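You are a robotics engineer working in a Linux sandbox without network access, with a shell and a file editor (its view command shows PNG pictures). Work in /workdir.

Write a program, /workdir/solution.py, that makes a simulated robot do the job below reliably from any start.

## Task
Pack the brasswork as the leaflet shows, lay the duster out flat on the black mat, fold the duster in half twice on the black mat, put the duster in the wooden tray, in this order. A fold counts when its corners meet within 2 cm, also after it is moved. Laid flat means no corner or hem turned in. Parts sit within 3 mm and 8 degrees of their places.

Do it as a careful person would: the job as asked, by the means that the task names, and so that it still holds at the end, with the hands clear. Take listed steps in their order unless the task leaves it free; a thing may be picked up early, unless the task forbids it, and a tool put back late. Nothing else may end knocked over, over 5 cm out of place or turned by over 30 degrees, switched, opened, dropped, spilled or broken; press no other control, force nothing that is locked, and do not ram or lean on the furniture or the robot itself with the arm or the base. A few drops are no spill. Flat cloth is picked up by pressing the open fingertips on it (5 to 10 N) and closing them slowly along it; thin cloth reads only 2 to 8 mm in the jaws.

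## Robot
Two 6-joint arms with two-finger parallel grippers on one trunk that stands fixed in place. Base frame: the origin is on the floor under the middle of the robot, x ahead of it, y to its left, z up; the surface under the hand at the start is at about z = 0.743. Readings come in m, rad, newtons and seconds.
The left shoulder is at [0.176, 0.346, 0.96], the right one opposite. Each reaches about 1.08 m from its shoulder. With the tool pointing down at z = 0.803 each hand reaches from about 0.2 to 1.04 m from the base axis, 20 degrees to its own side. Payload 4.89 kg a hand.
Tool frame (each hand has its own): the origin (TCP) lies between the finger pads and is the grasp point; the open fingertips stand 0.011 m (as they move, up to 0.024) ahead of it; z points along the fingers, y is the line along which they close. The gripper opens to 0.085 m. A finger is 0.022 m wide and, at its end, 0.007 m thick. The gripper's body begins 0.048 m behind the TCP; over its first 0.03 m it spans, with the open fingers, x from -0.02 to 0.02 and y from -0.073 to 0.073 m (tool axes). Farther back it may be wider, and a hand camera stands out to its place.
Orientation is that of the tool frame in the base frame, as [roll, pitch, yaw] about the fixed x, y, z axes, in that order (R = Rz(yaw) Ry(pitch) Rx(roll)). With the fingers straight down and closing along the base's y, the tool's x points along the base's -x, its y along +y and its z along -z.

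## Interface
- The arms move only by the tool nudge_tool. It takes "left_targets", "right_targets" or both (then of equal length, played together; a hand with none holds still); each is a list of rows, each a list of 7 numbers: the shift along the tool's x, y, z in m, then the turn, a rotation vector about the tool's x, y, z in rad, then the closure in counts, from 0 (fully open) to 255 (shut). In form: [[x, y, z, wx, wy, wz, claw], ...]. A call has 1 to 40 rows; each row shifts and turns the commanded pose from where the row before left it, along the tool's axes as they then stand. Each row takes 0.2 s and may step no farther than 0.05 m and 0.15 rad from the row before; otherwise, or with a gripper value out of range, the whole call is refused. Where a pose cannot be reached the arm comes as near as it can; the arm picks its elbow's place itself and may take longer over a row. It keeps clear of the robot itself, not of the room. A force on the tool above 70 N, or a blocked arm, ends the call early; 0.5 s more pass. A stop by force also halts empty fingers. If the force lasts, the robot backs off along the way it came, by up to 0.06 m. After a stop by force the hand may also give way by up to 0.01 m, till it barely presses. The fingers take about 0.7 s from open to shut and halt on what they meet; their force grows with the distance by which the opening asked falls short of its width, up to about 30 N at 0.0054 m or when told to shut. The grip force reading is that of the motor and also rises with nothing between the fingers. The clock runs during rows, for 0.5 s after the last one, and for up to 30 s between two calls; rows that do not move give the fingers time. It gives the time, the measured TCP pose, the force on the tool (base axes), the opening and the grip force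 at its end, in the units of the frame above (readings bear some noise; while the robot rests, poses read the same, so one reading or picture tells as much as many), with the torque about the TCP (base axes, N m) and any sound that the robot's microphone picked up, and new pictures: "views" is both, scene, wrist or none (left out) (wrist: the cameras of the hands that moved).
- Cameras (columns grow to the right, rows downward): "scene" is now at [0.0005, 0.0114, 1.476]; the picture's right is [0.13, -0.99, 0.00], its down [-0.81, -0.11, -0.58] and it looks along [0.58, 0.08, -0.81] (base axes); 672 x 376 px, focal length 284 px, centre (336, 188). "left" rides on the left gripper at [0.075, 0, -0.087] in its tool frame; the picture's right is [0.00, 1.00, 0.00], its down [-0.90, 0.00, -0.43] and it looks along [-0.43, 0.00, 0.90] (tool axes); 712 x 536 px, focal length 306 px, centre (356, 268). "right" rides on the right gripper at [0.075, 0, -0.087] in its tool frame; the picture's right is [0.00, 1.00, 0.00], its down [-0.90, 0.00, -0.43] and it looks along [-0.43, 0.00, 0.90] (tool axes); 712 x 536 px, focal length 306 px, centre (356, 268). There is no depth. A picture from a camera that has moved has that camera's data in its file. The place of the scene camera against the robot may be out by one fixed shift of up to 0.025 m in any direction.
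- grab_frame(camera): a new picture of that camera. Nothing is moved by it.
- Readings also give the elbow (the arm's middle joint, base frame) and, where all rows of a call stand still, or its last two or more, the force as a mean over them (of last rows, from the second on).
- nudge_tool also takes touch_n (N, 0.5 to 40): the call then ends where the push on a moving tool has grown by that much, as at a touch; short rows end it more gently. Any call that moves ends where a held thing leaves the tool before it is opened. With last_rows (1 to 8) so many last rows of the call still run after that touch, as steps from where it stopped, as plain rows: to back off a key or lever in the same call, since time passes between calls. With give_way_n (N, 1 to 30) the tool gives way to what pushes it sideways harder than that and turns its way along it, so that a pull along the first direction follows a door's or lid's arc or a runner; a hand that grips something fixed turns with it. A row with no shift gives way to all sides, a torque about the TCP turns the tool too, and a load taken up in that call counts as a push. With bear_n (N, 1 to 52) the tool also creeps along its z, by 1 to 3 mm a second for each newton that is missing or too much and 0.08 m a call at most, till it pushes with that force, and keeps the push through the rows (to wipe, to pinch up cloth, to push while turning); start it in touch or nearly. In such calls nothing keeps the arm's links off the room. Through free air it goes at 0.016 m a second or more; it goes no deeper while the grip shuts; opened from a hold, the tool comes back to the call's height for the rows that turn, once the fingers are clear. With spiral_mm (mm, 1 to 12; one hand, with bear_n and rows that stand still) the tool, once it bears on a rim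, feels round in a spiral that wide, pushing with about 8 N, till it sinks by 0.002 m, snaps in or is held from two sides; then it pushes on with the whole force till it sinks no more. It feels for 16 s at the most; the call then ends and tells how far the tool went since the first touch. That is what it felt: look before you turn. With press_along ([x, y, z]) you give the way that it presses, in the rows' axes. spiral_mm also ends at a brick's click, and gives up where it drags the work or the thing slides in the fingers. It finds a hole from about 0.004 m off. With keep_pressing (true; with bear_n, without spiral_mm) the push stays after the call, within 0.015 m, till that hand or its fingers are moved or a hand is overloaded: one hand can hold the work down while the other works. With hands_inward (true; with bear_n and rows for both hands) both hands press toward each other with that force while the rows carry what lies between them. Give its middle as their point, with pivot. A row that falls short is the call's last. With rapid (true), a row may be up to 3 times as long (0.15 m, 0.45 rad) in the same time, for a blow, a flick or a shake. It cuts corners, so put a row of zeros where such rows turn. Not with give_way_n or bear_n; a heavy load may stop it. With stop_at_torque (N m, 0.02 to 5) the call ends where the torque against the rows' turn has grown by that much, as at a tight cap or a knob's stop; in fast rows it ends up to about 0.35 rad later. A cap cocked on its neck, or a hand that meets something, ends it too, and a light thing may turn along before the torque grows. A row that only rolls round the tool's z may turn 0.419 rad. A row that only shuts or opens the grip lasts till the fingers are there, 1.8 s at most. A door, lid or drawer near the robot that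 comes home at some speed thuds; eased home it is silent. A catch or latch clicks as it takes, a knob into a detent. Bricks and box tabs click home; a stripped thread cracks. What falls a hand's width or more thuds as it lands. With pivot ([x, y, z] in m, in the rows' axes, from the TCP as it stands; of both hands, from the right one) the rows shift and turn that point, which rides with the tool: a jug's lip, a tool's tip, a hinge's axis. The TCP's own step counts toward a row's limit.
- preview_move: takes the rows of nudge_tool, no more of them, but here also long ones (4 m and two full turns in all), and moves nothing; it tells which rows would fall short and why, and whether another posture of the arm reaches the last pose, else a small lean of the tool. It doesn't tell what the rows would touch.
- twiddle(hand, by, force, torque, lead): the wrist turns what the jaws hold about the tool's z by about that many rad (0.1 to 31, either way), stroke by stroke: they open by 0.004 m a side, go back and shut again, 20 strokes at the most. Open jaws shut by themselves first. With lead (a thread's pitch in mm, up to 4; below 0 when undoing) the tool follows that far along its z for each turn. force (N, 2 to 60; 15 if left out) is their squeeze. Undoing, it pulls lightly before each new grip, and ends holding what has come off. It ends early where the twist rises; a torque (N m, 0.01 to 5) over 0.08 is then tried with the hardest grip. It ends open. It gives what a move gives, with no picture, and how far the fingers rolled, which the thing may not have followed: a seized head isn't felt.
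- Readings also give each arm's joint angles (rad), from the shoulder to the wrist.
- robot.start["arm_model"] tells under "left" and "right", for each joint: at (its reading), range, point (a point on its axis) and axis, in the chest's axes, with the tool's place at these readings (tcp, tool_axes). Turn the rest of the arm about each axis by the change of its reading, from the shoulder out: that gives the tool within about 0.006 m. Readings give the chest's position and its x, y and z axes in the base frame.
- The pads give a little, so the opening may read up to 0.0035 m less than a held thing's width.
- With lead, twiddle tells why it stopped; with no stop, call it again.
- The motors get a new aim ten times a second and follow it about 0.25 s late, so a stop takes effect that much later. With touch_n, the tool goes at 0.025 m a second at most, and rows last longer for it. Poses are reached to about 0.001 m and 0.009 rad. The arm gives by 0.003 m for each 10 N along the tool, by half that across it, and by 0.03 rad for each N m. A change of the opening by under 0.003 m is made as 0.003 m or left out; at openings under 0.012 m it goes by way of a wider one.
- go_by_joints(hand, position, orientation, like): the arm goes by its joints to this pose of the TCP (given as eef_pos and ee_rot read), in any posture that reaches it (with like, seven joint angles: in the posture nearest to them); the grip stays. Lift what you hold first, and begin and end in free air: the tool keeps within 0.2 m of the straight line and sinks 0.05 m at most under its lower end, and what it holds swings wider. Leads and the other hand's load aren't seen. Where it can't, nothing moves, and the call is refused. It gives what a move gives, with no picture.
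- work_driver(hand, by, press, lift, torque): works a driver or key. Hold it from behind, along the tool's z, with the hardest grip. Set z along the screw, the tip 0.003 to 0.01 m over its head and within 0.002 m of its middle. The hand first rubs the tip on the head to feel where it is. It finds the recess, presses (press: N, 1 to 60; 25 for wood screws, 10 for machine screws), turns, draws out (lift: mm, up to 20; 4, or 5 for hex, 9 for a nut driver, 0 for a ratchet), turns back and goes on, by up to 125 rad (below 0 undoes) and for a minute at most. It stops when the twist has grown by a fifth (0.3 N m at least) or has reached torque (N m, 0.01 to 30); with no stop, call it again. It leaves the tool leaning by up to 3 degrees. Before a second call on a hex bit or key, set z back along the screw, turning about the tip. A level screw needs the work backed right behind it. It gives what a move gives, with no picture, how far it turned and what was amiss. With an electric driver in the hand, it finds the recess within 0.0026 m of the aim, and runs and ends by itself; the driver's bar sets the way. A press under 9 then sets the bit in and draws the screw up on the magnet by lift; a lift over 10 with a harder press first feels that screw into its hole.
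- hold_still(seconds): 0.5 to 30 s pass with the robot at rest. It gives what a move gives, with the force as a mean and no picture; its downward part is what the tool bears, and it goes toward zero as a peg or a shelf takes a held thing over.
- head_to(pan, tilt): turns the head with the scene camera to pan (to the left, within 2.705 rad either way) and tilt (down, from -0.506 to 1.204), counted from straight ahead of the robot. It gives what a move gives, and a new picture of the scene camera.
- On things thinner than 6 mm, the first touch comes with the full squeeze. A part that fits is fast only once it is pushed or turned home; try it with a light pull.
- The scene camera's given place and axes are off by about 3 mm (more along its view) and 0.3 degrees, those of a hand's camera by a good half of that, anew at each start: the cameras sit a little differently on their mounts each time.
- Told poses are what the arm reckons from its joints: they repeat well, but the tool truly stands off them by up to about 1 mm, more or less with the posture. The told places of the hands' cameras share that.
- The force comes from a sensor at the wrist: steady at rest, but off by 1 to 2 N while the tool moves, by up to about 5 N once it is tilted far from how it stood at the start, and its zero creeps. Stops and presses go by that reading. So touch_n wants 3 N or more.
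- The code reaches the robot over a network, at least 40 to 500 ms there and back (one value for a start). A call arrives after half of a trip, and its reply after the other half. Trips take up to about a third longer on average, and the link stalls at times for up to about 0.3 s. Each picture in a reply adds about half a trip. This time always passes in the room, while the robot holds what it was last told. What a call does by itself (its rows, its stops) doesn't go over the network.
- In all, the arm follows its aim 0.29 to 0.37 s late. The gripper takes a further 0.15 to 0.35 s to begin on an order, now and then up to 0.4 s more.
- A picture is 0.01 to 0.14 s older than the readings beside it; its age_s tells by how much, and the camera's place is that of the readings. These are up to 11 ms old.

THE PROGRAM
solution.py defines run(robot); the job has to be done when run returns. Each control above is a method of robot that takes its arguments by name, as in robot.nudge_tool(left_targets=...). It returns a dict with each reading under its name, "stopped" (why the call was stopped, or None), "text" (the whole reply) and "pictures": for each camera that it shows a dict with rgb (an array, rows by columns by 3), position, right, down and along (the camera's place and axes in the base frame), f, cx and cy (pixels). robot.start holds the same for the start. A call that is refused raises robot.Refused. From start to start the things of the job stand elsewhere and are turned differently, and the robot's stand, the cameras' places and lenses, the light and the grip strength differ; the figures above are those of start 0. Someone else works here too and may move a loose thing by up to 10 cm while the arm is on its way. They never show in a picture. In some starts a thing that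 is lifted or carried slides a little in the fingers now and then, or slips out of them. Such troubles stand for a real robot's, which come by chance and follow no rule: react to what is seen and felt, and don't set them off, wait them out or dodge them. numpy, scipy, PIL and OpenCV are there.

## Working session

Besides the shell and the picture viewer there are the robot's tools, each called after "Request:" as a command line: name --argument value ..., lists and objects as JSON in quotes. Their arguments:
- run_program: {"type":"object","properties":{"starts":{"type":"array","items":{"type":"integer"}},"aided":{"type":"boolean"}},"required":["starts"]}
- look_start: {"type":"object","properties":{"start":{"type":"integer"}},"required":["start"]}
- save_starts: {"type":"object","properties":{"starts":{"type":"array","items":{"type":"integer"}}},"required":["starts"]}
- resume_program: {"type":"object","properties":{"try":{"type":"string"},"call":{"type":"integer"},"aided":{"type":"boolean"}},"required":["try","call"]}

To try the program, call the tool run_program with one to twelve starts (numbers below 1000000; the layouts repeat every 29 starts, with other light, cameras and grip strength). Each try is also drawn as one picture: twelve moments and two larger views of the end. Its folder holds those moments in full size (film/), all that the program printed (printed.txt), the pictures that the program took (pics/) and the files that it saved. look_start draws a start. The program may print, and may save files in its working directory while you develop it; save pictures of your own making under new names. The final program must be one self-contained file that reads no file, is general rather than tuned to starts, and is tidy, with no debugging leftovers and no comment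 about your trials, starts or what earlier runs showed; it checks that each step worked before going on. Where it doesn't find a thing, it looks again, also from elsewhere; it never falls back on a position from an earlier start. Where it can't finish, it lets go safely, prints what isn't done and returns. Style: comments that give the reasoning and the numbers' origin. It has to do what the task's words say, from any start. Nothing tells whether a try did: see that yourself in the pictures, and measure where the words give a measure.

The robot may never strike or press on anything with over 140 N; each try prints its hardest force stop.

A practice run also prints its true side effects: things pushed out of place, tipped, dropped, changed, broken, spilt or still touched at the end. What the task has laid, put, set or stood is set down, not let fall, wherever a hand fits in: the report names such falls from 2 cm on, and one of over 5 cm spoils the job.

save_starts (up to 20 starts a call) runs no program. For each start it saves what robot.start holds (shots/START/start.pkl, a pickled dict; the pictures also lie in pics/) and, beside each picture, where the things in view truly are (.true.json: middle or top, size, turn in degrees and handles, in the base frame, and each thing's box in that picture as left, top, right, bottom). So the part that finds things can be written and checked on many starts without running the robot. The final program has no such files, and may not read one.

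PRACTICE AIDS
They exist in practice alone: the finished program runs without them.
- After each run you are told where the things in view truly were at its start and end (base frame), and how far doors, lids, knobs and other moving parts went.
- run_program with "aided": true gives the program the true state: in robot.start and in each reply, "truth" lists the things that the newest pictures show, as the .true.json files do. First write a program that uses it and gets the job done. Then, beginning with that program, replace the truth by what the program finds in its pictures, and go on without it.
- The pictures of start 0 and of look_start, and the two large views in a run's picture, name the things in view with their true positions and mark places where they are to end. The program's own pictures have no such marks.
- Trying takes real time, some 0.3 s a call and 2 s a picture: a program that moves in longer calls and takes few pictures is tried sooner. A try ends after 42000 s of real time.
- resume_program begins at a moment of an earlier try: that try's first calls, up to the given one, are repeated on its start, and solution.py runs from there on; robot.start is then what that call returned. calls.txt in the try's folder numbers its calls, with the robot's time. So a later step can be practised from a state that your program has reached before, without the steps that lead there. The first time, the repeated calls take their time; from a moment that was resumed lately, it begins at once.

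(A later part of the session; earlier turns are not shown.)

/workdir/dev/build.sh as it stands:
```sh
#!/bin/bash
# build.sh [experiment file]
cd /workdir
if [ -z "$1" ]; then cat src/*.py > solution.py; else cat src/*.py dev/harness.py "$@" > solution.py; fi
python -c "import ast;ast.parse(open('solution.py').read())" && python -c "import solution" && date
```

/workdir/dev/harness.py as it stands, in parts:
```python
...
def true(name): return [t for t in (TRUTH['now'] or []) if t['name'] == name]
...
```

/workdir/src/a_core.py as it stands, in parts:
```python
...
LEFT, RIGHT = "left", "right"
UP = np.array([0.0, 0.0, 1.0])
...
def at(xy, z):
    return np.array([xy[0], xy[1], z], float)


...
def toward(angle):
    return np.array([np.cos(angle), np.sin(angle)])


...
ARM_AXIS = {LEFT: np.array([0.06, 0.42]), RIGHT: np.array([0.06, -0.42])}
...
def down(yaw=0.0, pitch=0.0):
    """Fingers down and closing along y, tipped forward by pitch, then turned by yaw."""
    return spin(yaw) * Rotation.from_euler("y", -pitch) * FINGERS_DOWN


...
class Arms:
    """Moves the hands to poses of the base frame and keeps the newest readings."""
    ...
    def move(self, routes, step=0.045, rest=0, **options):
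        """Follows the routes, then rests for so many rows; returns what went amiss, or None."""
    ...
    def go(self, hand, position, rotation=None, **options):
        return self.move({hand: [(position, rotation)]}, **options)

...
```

View /workdir/dev/m.png

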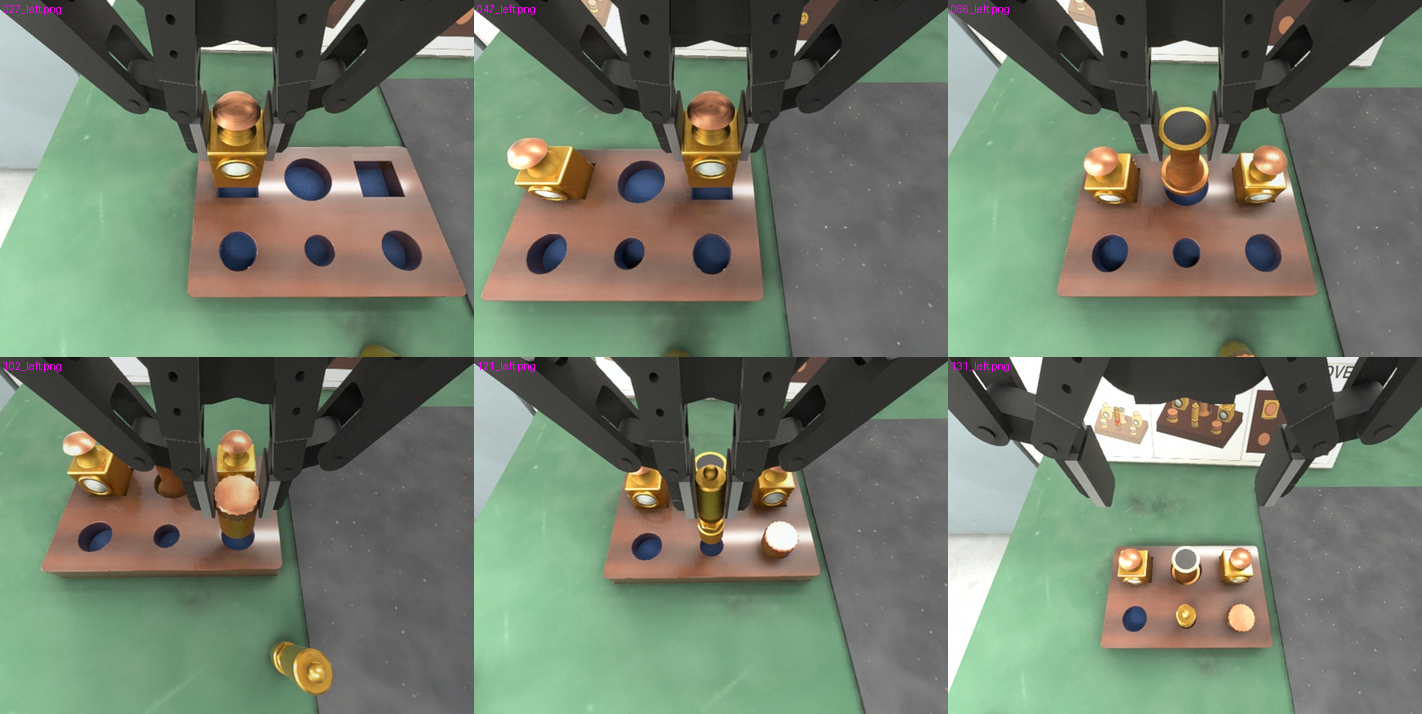

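```bash
cd /workdir; cat > dev/e3.py <<'E'
@logged
def run(robot):
    arms = Arms(robot)
    def shot(name, h=RIGHT):
        r = robot.grab_frame(camera=h); pickle.dump(dict(pic=r['pictures'][h], truth=r.get('truth')), open(name + '.pkl', 'wb'))
    arms.move({LEFT: [([0.5, 0.55, 1.09], down(0, -0.25))], RIGHT: [([0.64, -0.05, 1.22], down(0, -0.16))]}, rest=1); shot('high')
    m = true('black mat')[0]['top']
    arms.go(RIGHT, [m[0] + 0.06, m[1] - 0.02, 1.22], down(0, -0.16), rest=1); shot('mat')
    arms.go(RIGHT, [m[0] + 0.2, m[1] - 0.36, 1.2], down(0, -0.05), rest=1); shot('cloth')
    arms.go(RIGHT, [m[0] + 0.15, m[1] - 0.25, 1.2], down(1.5, -0.16), rest=1); shot('cloth2')
    if abs(m[0] - 0.485) > 0.01 or robot.start['left_eef_pos'][0] < 0.6: return
    arms.go(LEFT, [0.35, 0.46, 0.9], down())
    first = True
    for az in (0.0, 0.6, -0.5):
      for yaw in (0, 1.57, 2.9, -1.57):
        for pitch in (0, -0.2, 0.2):
            res = ''
            for r in (0.22, 0.24, 0.26, 0.28, 0.30, 0.32):
                p = at(ARM_AXIS[LEFT] + r * toward(az), 0.784)
                rows = arms.rows({LEFT: [(p + 0.08 * UP, down(yaw, pitch)), (p, None)]}, 0.045)[LEFT]
                rep = robot._r.preview_move(left_targets=[[float(v) for v in w] for w in rows])
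                bad = 'would fall short' in rep['text'] or any('short' in k for k in rep)
                if first or (bad and first is None): print({k: v for k, v in rep.items() if k not in ('truth', 'pictures')}); first = False
                res += 'x' if bad else '.'
                if not bad: break
            print('az', az, 'yaw', yaw, 'pitch', pitch, res)
      if az == 0.0: print(rep['text'], list(rep))
E
dev/build.sh dev/e3.py
```

```text
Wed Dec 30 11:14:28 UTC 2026
```

Request:
run_program --starts '[38,40,52,31]' --aided true

```text
start 38: the program ran to its end; ended at 12 s after 8 calls; force stops 0; side effects: none; picture: runs/012_start38/film.png
truly, at the start (base frame, m): engine lamp middle [0.421, 0.66, 0.773], turned 98.0 degrees; safety valve middle [0.392, 0.568, 0.769], turned 82.0 degrees; engine lamp middle [0.418, 0.438, 0.773], turned 93.0 degrees; grease cup middle [0.426, 0.496, 0.758], turned 85.0 degrees; whistle middle [0.33, 0.421, 0.777], turned 167.0 degrees; grease cup middle [0.318, 0.478, 0.758], turned -70.0 degrees; duster middle [0.695, -0.319, 0.745], its own corners [[0.501, -0.133, 0.744], [0.502, -0.489, 0.741], [0.878, -0.511, 0.741], [0.879, -0.128, 0.741]], 100% lying open; black mat top [0.485, 0.1, 0.743], turned 90.0 degrees; brass tray top [0.42, -0.32, 0.745], turned -90.0 degrees; carrying block middle [0.52, 0.495, 0.752], turned -90.0 degrees; leaflet middle [0.801, 0.444, 0.873], turned -83.0 degrees; wooden tray middle [0.42, -0.32, 0.754], turned -90.0 degrees
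truly, at the end (base frame, m): engine lamp middle [0.421, 0.66, 0.773], turned 98.0 degrees; safety valve middle [0.392, 0.568, 0.769], turned 82.0 degrees; engine lamp middle [0.418, 0.438, 0.773], turned 93.0 degrees; grease cup middle [0.426, 0.496, 0.758], turned 85.0 degrees; whistle middle [0.33, 0.421, 0.777], turned 167.0 degrees; grease cup middle [0.318, 0.478, 0.758], turned -70.0 degrees; duster middle [0.695, -0.319, 0.745], its own corners [[0.501, -0.133, 0.744], [0.502, -0.489, 0.741], [0.878, -0.511, 0.741], [0.879, -0.128, 0.741]], 100% lying open; black mat top [0.485, 0.1, 0.743], turned 90.0 degrees; brass tray top [0.42, -0.32, 0.745], turned -90.0 degrees; carrying block middle [0.52, 0.495, 0.752], turned -90.0 degrees; leaflet middle [0.801, 0.444, 0.873], turned -83.0 degrees

start 40: the program ran to its end; ended at 10 s after 8 calls; force stops 0; side effects: none; picture: runs/012_start40/film.png
truly, at the start (base frame, m): engine lamp middle [0.53, 0.639, 0.773], turned 37.0 degrees; safety valve middle [0.438, 0.368, 0.769], turned 167.0 degrees; engine lamp middle [0.613, 0.576, 0.773], turned 6.0 degrees; grease cup middle [0.551, 0.468, 0.758], turned 115.0 degrees; whistle middle [0.535, 0.359, 0.777], turned -116.0 degrees; grease cup middle [0.447, 0.5, 0.758], turned -77.0 degrees; duster middle [0.864, -0.415, 0.742], its own corners [[0.739, -0.169, 0.744], [0.632, -0.525, 0.767], [0.979, -0.643, 0.716], [1.097, -0.29, 0.741]], 100% lying open; black mat top [0.635, 0.05, 0.743], turned 90.0 degrees; brass tray top [0.56, -0.388, 0.745], turned -91.0 degrees; carrying block middle [0.67, 0.445, 0.752], turned -90.0 degrees; wooden tray middle [0.56, -0.388, 0.754], turned -91.0 degrees; leaflet middle [0.958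, 0.415, 0.873], turned -90.0 degrees
truly, at the end (base frame, m): engine lamp middle [0.53, 0.639, 0.773], turned 37.0 degrees; safety valve middle [0.438, 0.368, 0.769], turned 167.0 degrees; engine lamp middle [0.613, 0.576, 0.773], turned 6.0 degrees; grease cup middle [0.551, 0.468, 0.758], turned 115.0 degrees; whistle middle [0.535, 0.359, 0.777], turned -116.0 degrees; grease cup middle [0.447, 0.5, 0.758], turned -77.0 degrees; duster middle [0.864, -0.415, 0.742], its own corners [[0.739, -0.169, 0.744], [0.632, -0.525, 0.767], [0.979, -0.643, 0.716], [1.097, -0.29, 0.741]], 100% lying open; black mat top [0.635, 0.05, 0.743], turned 90.0 degrees; brass tray top [0.56, -0.388, 0.745], turned -91.0 degrees; carrying block middle [0.67, 0.445, 0.752], turned -90.0 degrees

start 52: the program ran to its end; ended at 7 s after 8 calls; force stops 0; side effects: none; picture: runs/012_start52/film.png
truly, at the start (base frame, m): engine lamp middle [0.514, 0.622, 0.773], turned -114.0 degrees; safety valve middle [0.609, 0.436, 0.769], turned 35.0 degrees; engine lamp middle [0.609, 0.559, 0.773], turned 37.0 degrees; grease cup middle [0.507, 0.494, 0.758], turned 44.0 degrees; whistle middle [0.523, 0.431, 0.777], turned 124.0 degrees; grease cup middle [0.68, 0.632, 0.758], turned 111.0 degrees; duster middle [0.888, -0.383, 0.744], its own corners [[0.718, -0.172, 0.766], [0.679, -0.54, 0.741], [1.054, -0.584, 0.727], [1.087, -0.208, 0.741]], 100% lying open; black mat top [0.685, 0.1, 0.743], turned 90.0 degrees; brass tray top [0.62, -0.32, 0.745], turned -90.0 degrees; wooden tray middle [0.62, -0.32, 0.754], turned -90.0 degrees; carrying block middle [0.72, 0.495, 0.752], turned -90.0 degrees
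truly, at the end (base frame, m): engine lamp middle [0.514, 0.622, 0.773], turned -114.0 degrees; safety valve middle [0.609, 0.436, 0.769], turned 35.0 degrees; engine lamp middle [0.609, 0.559, 0.773], turned 37.0 degrees; grease cup middle [0.507, 0.494, 0.758], turned 44.0 degrees; whistle middle [0.523, 0.431, 0.777], turned 124.0 degrees; grease cup middle [0.68, 0.632, 0.758], turned 111.0 degrees; duster middle [0.888, -0.383, 0.744], its own corners [[0.718, -0.172, 0.766], [0.679, -0.54, 0.741], [1.054, -0.584, 0.727], [1.087, -0.208, 0.741]], 100% lying open; black mat top [0.685, 0.1, 0.743], turned 90.0 degrees; brass tray top [0.62, -0.32, 0.745], turned -90.0 degrees; carrying block middle [0.72, 0.495, 0.752], turned -90.0 degrees

start 31: the program ran to its end; ended at 10 s after 8 calls; force stops 0; side effects: none; picture: runs/012_start31/film.png
truly, at the start (base frame, m): engine lamp middle [0.463, 0.373, 0.773], turned 7.0 degrees; safety valve middle [0.609, 0.577, 0.769], turned 143.0 degrees; engine lamp middle [0.435, 0.439, 0.773], turned 40.0 degrees; grease cup middle [0.364, 0.313, 0.758], turned -40.0 degrees; whistle middle [0.529, 0.459, 0.777], turned -87.0 degrees; grease cup middle [0.396, 0.367, 0.758], turned 4.0 degrees; duster middle [0.822, -0.454, 0.742], its own corners [[0.67, -0.223, 0.744], [0.603, -0.588, 0.762], [0.964, -0.677, 0.74], [1.04, -0.303, 0.741]], 100% lying open; black mat top [0.585, 0.0, 0.743], turned 90.0 degrees; brass tray top [0.518, -0.453, 0.745], turned -87.0 degrees; carrying block middle [0.62, 0.395, 0.752], turned -90.0 degrees; wooden tray middle [0.518, -0.453, 0.754], turned -87.0 degrees; leaflet middle [0.933, 0.425, 0.873], turned -88.0 degrees
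truly, at the end (base frame, m): engine lamp middle [0.463, 0.373, 0.773], turned 7.0 degrees; safety valve middle [0.609, 0.577, 0.769], turned 143.0 degrees; engine lamp middle [0.435, 0.439, 0.773], turned 40.0 degrees; grease cup middle [0.364, 0.313, 0.758], turned -40.0 degrees; whistle middle [0.529, 0.459, 0.777], turned -87.0 degrees; grease cup middle [0.396, 0.367, 0.758], turned 4.0 degrees; duster middle [0.822, -0.454, 0.742], its own corners [[0.67, -0.223, 0.744], [0.603, -0.588, 0.762], [0.964, -0.677, 0.74], [1.04, -0.303, 0.741]], 100% lying open; black mat top [0.585, 0.0, 0.743], turned 90.0 degrees; brass tray top [0.518, -0.453, 0.745], turned -87.0 degrees; carrying block middle [0.62, 0.395, 0.752], turned -90.0 degrees
```

```bash
cd /workdir; ls -la . src dev runs; wc -l src/*.py dev/*.py
```

```text
.:
total 76
drwxr-xr-x  8 agent agent  4096 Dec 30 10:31 .
drwxr-xr-x 22 root  root   4096 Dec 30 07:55 ..
drwxr-xr-x  2 agent agent  4096 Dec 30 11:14 dev
drwxr-xr-x  2 agent agent  4096 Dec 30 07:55 pics
drwxr-xr-x 36 agent agent  4096 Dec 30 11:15 runs
drwxr-xr-x 31 agent agent  4096 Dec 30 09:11 shots
-rw-r--r--  1 agent agent 41131 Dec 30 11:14 solution.py
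drwxr-xr-x  2 agent agent  4096 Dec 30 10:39 src
drwxr-xr-x  3 agent agent  4096 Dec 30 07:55 start0

dev:
total 13648
drwxr-xr-x 2 agent agent    4096 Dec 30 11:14 .
drwxr-xr-x 8 agent agent    4096 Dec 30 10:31 ..
-rw-r--r-- 1 agent agent    7999 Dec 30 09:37 base0.py
-rwxr-xr-x 1 agent agent     258 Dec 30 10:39 build.sh
-rw-r--r-- 1 agent agent    1304 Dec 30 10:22 e1.py
-rw-r--r-- 1 agent agent      73 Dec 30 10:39 e2.py
-rw-r--r-- 1 agent agent    1656 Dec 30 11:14 e3.py
-rw-r--r-- 1 agent agent     698 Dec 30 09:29 geo.py
-rw-r--r-- 1 agent agent    3337 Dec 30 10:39 harness.py
-rwxr-xr-x 1 agent agent     158 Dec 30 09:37 last.sh
-rw-r--r-- 1 agent agent    1027 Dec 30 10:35 lib.py
-rw-r--r-- 1 agent agent     283 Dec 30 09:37 logwrap.py
-rw-r--r-- 1 agent agent 1262507 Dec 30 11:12 m.png
-rw-r--r-- 1 agent agent 2343109 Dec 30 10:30 m2.png
-rw-r--r-- 1 agent agent     701 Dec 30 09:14 mont.py
-rw-r--r-- 1 agent agent    4477 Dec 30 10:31 p1.py
-rw-r--r-- 1 agent agent    2042 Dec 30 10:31 p2.py
-rw-r--r-- 1 agent agent     578 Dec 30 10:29 pk.py
-rw-r--r-- 1 agent agent    1041 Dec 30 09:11 sheet.py
-rw-r--r-- 1 agent agent 2070453 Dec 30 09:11 sheet0.png
-rw-r--r-- 1 agent agent 2113745 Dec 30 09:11 sheet1.png
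-rw-r--r-- 1 agent agent 2033631 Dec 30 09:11 sheet2.png
-rw-r--r-- 1 agent agent 2178328 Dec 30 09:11 sheet3.png
-rw-r--r-- 1 agent agent 1863532 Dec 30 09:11 sheet4.png
-rwxr-xr-x 1 agent agent     232 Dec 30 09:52 show.sh
-rw-r--r-- 1 agent agent    1221 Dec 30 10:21 stat.py
-rw-r--r-- 1 agent agent    1004 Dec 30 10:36 t.py
-rw-r--r-- 1 agent agent    1474 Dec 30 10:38 t2.py

runs:
total 144
drwxr-xr-x 36 agent agent 4096 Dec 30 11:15 .
drwxr-xr-x  8 agent agent 4096 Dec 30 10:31 ..
drwxr-xr-x  3 agent agent 4096 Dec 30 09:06 002_start1
drwxr-xr-x  4 agent agent 4096 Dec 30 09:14 004_start0
drwxr-xr-x  4 agent agent 4096 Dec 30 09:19 005_start22
drwxr-xr-x  4 agent agent 4096 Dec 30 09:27 006_start22
drwxr-xr-x  4 agent agent 4096 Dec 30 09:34 007_start4
drwxr-xr-x  4 agent agent 4096 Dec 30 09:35 007_start9
drwxr-xr-x  4 agent agent 4096 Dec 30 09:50 008_start0
drwxr-xr-x  4 agent agent 4096 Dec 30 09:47 008_start11
drwxr-xr-x  4 agent agent 4096 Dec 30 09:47 008_start19
drwxr-xr-x  4 agent agent 4096 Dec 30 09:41 008_start20
drwxr-xr-x  4 agent agent 4096 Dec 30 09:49 008_start22
drwxr-xr-x  4 agent agent 4096 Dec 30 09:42 008_start26
drwxr-xr-x  4 agent agent 4096 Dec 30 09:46 008_start28
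drwxr-xr-x  4 agent agent 4096 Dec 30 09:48 008_start3
drwxr-xr-x  4 agent agent 4096 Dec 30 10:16 009_start0
drwxr-xr-x  4 agent agent 4096 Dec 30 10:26 010_start30
drwxr-xr-x  4 agent agent 4096 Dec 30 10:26 010_start31
drwxr-xr-x  4 agent agent 4096 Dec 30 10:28 010_start32
drwxr-xr-x  4 agent agent 4096 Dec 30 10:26 010_start33
drwxr-xr-x  4 agent agent 4096 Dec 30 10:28 010_start34
drwxr-xr-x  4 agent agent 4096 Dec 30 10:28 010_start35
drwxr-xr-x  4 agent agent 4096 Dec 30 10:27 010_start36
drwxr-xr-x  4 agent agent 4096 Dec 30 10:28 010_start37
drwxr-xr-x  4 agent agent 4096 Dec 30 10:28 010_start38
drwxr-xr-x  4 agent agent 4096 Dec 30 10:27 010_start39
drwxr-xr-x  4 agent agent 4096 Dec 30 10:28 010_start40
drwxr-xr-x  4 agent agent 4096 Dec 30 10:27 010_start41
drwxr-xr-x  4 agent agent 4096 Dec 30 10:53 011_start30
drwxr-xr-x  4 agent agent 4096 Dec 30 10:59 011_start31
drwxr-xr-x  4 agent agent 4096 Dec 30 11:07 011_start38
drwxr-xr-x  4 agent agent 4096 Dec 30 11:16 012_start31
drwxr-xr-x  4 agent agent 4096 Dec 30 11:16 012_start38
drwxr-xr-x  4 agent agent 4096 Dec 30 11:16 012_start40
drwxr-xr-x  4 agent agent 4096 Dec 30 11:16 012_start52

src:
total 48
drwxr-xr-x 2 agent agent  4096 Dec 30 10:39 .
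drwxr-xr-x 8 agent agent  4096 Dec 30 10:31 ..
-rw-r--r-- 1 agent agent  7517 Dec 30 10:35 a_core.py
-rw-r--r-- 1 agent agent  3753 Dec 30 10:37 b_see.py
-rw-r--r-- 1 agent agent 12598 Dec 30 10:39 c_shapes.py
-rw-r--r-- 1 agent agent 12270 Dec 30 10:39 d_brass.py
  187 src/a_core.py
   74 src/b_see.py
  240 src/c_shapes.py
  250 src/d_brass.py
  147 dev/base0.py
   26 dev/e1.py
    4 dev/e2.py
   27 dev/e3.py
   14 dev/geo.py
   61 dev/harness.py
   17 dev/lib.py
    7 dev/logwrap.py
   13 dev/mont.py
   65 dev/p1.py
   39 dev/p2.py
   12 dev/pk.py
   20 dev/sheet.py
   21 dev/stat.py
   15 dev/t.py
   21 dev/t2.py
 1260 total
```

```bash
cd /workdir; cat src/a_core.py src/b_see.py
```

```text
"""Packs the brasswork, lays the duster flat on the mat, folds it twice and puts it in the tray.

Lengths are in metres in the base frame, unless a table says millimetres. Where things stand is
found in the wrist cameras' pictures; only their shapes, colours and heights are built in.
"""
from dataclasses import dataclass

import cv2
import numpy as np
from scipy.optimize import minimize
from scipy.spatial.transform import Rotation

LEFT, RIGHT = "left", "right"
UP = np.array([0.0, 0.0, 1.0])
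BENCH_Z = 0.740  # the bench's top
MAT_Z = 0.743    # the mat is 3 mm thick


class Trouble(Exception):
    """A step could not be done."""


def unit(vector):
    return np.asarray(vector, float) / max(np.linalg.norm(vector), 1e-12)


def at(xy, z):
    return np.array([xy[0], xy[1], z], float)


def bearing(vector):
    return float(np.arctan2(vector[1], vector[0]))


def toward(angle):
    return np.array([np.cos(angle), np.sin(angle)])


def wrap(angle, period=2 * np.pi):
    return (angle + period / 2) % period - period / 2


def ramp(value, low, high):
    return np.clip((value - low) / (high - low), 0, 1)


def spin(yaw):
    return Rotation.from_rotvec(UP * yaw)


# ------------------------------------------------------------------------------------ the arms

FINGERS_DOWN = Rotation.from_matrix(np.diag([-1.0, 1.0, -1.0]))
FULL_GAP = 0.085
# From robot.start["arm_model"]: each arm swings about an upright axis, the hand hangs 0.134 m
# inward of the arm's plane, and the last joint turns 3.05 rad either way (less a margin here).
ARM_AXIS = {LEFT: np.array([0.06, 0.42]), RIGHT: np.array([0.06, -0.42])}
HAND_OFFSET = {LEFT: 0.134, RIGHT: -0.134}
WRIST_RANGE = 3.0


def down(yaw=0.0, pitch=0.0):
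    """Fingers down and closing along y, tipped forward by pitch, then turned by yaw."""
    return spin(yaw) * Rotation.from_euler("y", -pitch) * FINGERS_DOWN


def heading(hand, position):
    """The yaw at which the last joint is in the middle of its range."""
    reach = np.asarray(position)[:2] - ARM_AXIS[hand]
    return bearing(reach) + np.arcsin(HAND_OFFSET[hand] / max(np.linalg.norm(reach), 0.15))


def reachable_yaw(hand, position, yaw):
    middle = heading(hand, position)
    return middle + np.clip(wrap(yaw - middle), -WRIST_RANGE, WRIST_RANGE)


def tip_length(gap):
    """How far the fingertips stand ahead of the TCP: they swing on arcs, 11 mm open to 24 shut."""
    return float(np.interp(gap, [0.0, 0.03, 0.05, 0.07, FULL_GAP], [0.0245, 0.024, 0.022, 0.017, 0.011]))


def closure(gap):
    return float(np.clip(255 * (1 - gap / FULL_GAP), 0, 255))


def between(hand, start, end, step):
    """Poses from start to end, one for each row, turning the way that the last joint allows."""
    yaws, leans = [], []
    for position, rotation in (start, end):
        turn = rotation * FINGERS_DOWN.inv()
        middle = heading(hand, position)
        yaws.append(middle + wrap(2 * np.arctan2(*turn.as_quat()[2:]) - middle))
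        leans.append(spin(-yaws[-1]) * turn)
    tip = (leans[0].inv() * leans[1]).as_rotvec()
    angle = abs(yaws[1] - yaws[0]) + np.linalg.norm(tip)
    rows = max(np.linalg.norm(end[0] - start[0]) / step, angle / 0.14)  # a row may turn 0.15 rad

    def pose(share):
        return (start[0] + share * (end[0] - start[0]),
                spin(yaws[0] + share * (yaws[1] - yaws[0])) * leans[0]
                * Rotation.from_rotvec(share * tip) * FINGERS_DOWN)
    return pose, max(1, int(np.ceil(rows)))


class Arms:
    """Moves the hands to poses of the base frame and keeps the newest readings."""

    def __init__(self, robot):
        self.robot = robot
        self.state = dict(robot.start)
        self.claw = {hand: closure(self.gap(hand)) for hand in (LEFT, RIGHT)}
        self.camera_error = {hand: np.zeros(3) for hand in (LEFT, RIGHT)}

    def position(self, hand):
        return np.array(self.state[hand + "_eef_pos"])

    def rotation(self, hand):
        return Rotation.from_euler("xyz", self.state[hand + "_ee_rot"])

    def gap(self, hand):
        return self.state[hand + "_finger_gap"]

    def send(self, rows, **options):
        """Plays {hand: rows}; returns why that was stopped, or None."""
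        count = len(next(iter(rows.values())))
        for first in range(0, count, 40):
            targets = {hand + "_targets": [[float(v) for v in row] for row in own[first:first + 40]]
                       for hand, own in rows.items()}
            self.state.update(self.robot.nudge_tool(**targets, **options))
            if self.state["stopped"]:
                break
        return self.state["stopped"]

    def rows(self, routes, step):
        """Rows for {hand: [(position, rotation or None), ...]}; the hands pass their poses together."""
        last = {hand: (self.position(hand), self.rotation(hand)) for hand in routes}
        rows = {hand: [] for hand in routes}
        for poses in zip(*routes.values()):
            legs = {hand: between(hand, last[hand], (np.asarray(p, float), last[hand][1] if r is None else r), step)
                    for hand, (p, r) in zip(routes, poses)}
            count = max(own for _, own in legs.values())
            for hand, (pose, _) in legs.items():
                for index in range(1, count + 1):
                    (p0, r0), last[hand] = last[hand], pose(index / count)
                    shift, turn = r0.inv().apply(last[hand][0] - p0), r0.inv() * last[hand][1]
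                    rows[hand].append([*shift, *turn.as_rotvec(), self.claw[hand]])
        return rows

    def move(self, routes, step=0.045, rest=0, **options):
        """Follows the routes, then rests for so many rows; returns what went amiss, or None."""
        rows = self.rows(routes, step)
        for hand in rows:
            rows[hand] += [[0] * 6 + [self.claw[hand]]] * rest
        stopped = self.send(rows, **options)
        # A row out of reach ends the call without a stop; under bear_n the height is the robot's affair.
        axes = 2 if "bear_n" in options else 3
        short = any(np.linalg.norm((self.position(hand) - route[-1][0])[:axes]) > 0.008
                    for hand, route in routes.items())
        return stopped or ("out of reach" if short else None)

    def go(self, hand, position, rotation=None, **options):
        return self.move({hand: [(position, rotation)]}, **options)

    def shift(self, offsets, **options):
        return self.move({hand: [(self.position(hand) + offset, None)] for hand, offset in offsets.items()}, **options)

    def travel(self, hand, position, rotation, height, **options):
        """Up to the given height, across, and down to the pose."""
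        here = self.position(hand)
        route = [(at(here, height), None)] if here[2] < height - 0.003 else []
        route.append((at(position, max(height, position[2])), rotation))
        if position[2] < height:
            route.append((position, rotation))
        return self.move({hand: route}, **options)

    def grip(self, hands, gap, rows=1, **options):
        """Sets the opening; over several rows it changes evenly."""
        plan = {hand: [[0] * 6 + [claw] for claw in np.linspace(self.claw[hand], closure(gap), rows + 1)[1:]]
                for hand in hands}
        self.claw.update({hand: closure(gap) for hand in hands})
        return self.send(plan, **options)

    def look(self, hand):
        picture = self.robot.grab_frame(camera=hand)["pictures"][hand]
        return View(picture, self.rotation(hand).apply(self.camera_error[hand]))


# --------------------------------------------------------------------------------- the pictures

FINGER_ROW = 312  # below this row of a wrist picture the open fingers hide much


class Chart:
    """A level square grid about a point; rows run along x and columns along y."""

    def __init__(self, centre, half, cell):
        self.cell = cell
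        self.size = 2 * int(half / cell) + 1
        self.origin = np.asarray(centre, float)[:2] - self.size // 2 * cell

    def place(self, row_column):
        return self.origin + np.asarray(row_column) * self.cell

    def index(self, xy):
        return (np.asarray(xy)[..., :2] - self.origin) / self.cell

    def points(self, z):
        xy = self.place(np.moveaxis(np.indices((self.size, self.size)), 0, -1))
        return np.dstack([xy, np.full(xy.shape[:2], z)])


class View:
    """A picture with its camera, and its colours as logarithms, which shade changes little."""

    BENCH_TINT = (-0.30, -0.20)  # log(R/G) and log(B/G) of the green bench under white light

    def __init__(self, picture, correction=0.0):
        self.rgb = picture["rgb"]
        self.eye = np.array(picture["position"]) + correction
        self.axes = np.array([picture["right"], picture["down"], picture["along"]], float)
        self.focal = picture["f"]
        self.centre = np.array([picture["cx"], picture["cy"]], float)
        red, green, blue = np.moveaxis(np.log(self.rgb.astype(np.float32) + 8), -1, 0)
        self.red, self.blue, self.light = red - green, blue - green, green - np.log(140, dtype=np.float32)
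        # The bench serves as the grey card against the camera's colour cast and exposure.
        bench = (self.red < -0.2) & (self.blue < -0.03) & (self.blue > -0.5) & (self.rgb[..., 1] > 50)
        if bench.sum() > 2000:
            self.red += self.BENCH_TINT[0] - np.median(self.red[bench])
            self.blue += self.BENCH_TINT[1] - np.median(self.blue[bench])
            self.light -= np.median(self.light[bench])
        self.warm = self.red - self.blue  # bench -0.1, grey 0, wood 0.3, copper 0.65, brass 0.5 to 1.5
        self.green = ramp(-self.red, 0.12, 0.22) * ramp(-self.blue, -0.05, 0.08) * (1 - ramp(self.warm, 0.1, 0.3))

    def project(self, points):
        """Pixel coordinates (column, row), with the first pixel's middle at 0.5."""
        local = (np.asarray(points) - self.eye) @ self.axes.T
        return self.centre + self.focal * local[..., :2] / np.maximum(local[..., 2:], 1e-3)

    def point(self, pixels, z):
        """Where the rays through these pixels meet the height z."""
        flat = (np.asarray(pixels, float) - self.centre) / self.focal
        rays = np.concatenate([flat, np.ones_like(flat[..., :1])], -1) @ self.axes
        return self.eye + rays * ((z - self.eye[2]) / np.minimum(rays[..., 2:], -1e-3))

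    def sample(self, image, points, outside=0.0):
        """The image's values at a two-dimensional array of points."""
        pixels = (self.project(points) - 0.5).astype(np.float32)
        return cv2.remap(image.astype(np.float32), pixels[..., 0], pixels[..., 1], cv2.INTER_LINEAR,
                         borderMode=cv2.BORDER_CONSTANT, borderValue=outside)


def search(cost, start, steps, rounds=2):
    """Nelder-Mead from start, begun anew with smaller steps so that it doesn't stall on pixel edges."""
    best, steps = np.zeros(len(start)), np.asarray(steps, float)
    for size in 0.3 ** np.arange(rounds):
        simplex = best + size * np.vstack([np.zeros(len(start)), np.eye(len(start))])
        best = minimize(lambda v: cost(start + v * steps), best, method="Nelder-Mead",
                        options={"initial_simplex": simplex, "xatol": 0.15 * size, "fatol": np.inf}).x
    return start + best * steps
```

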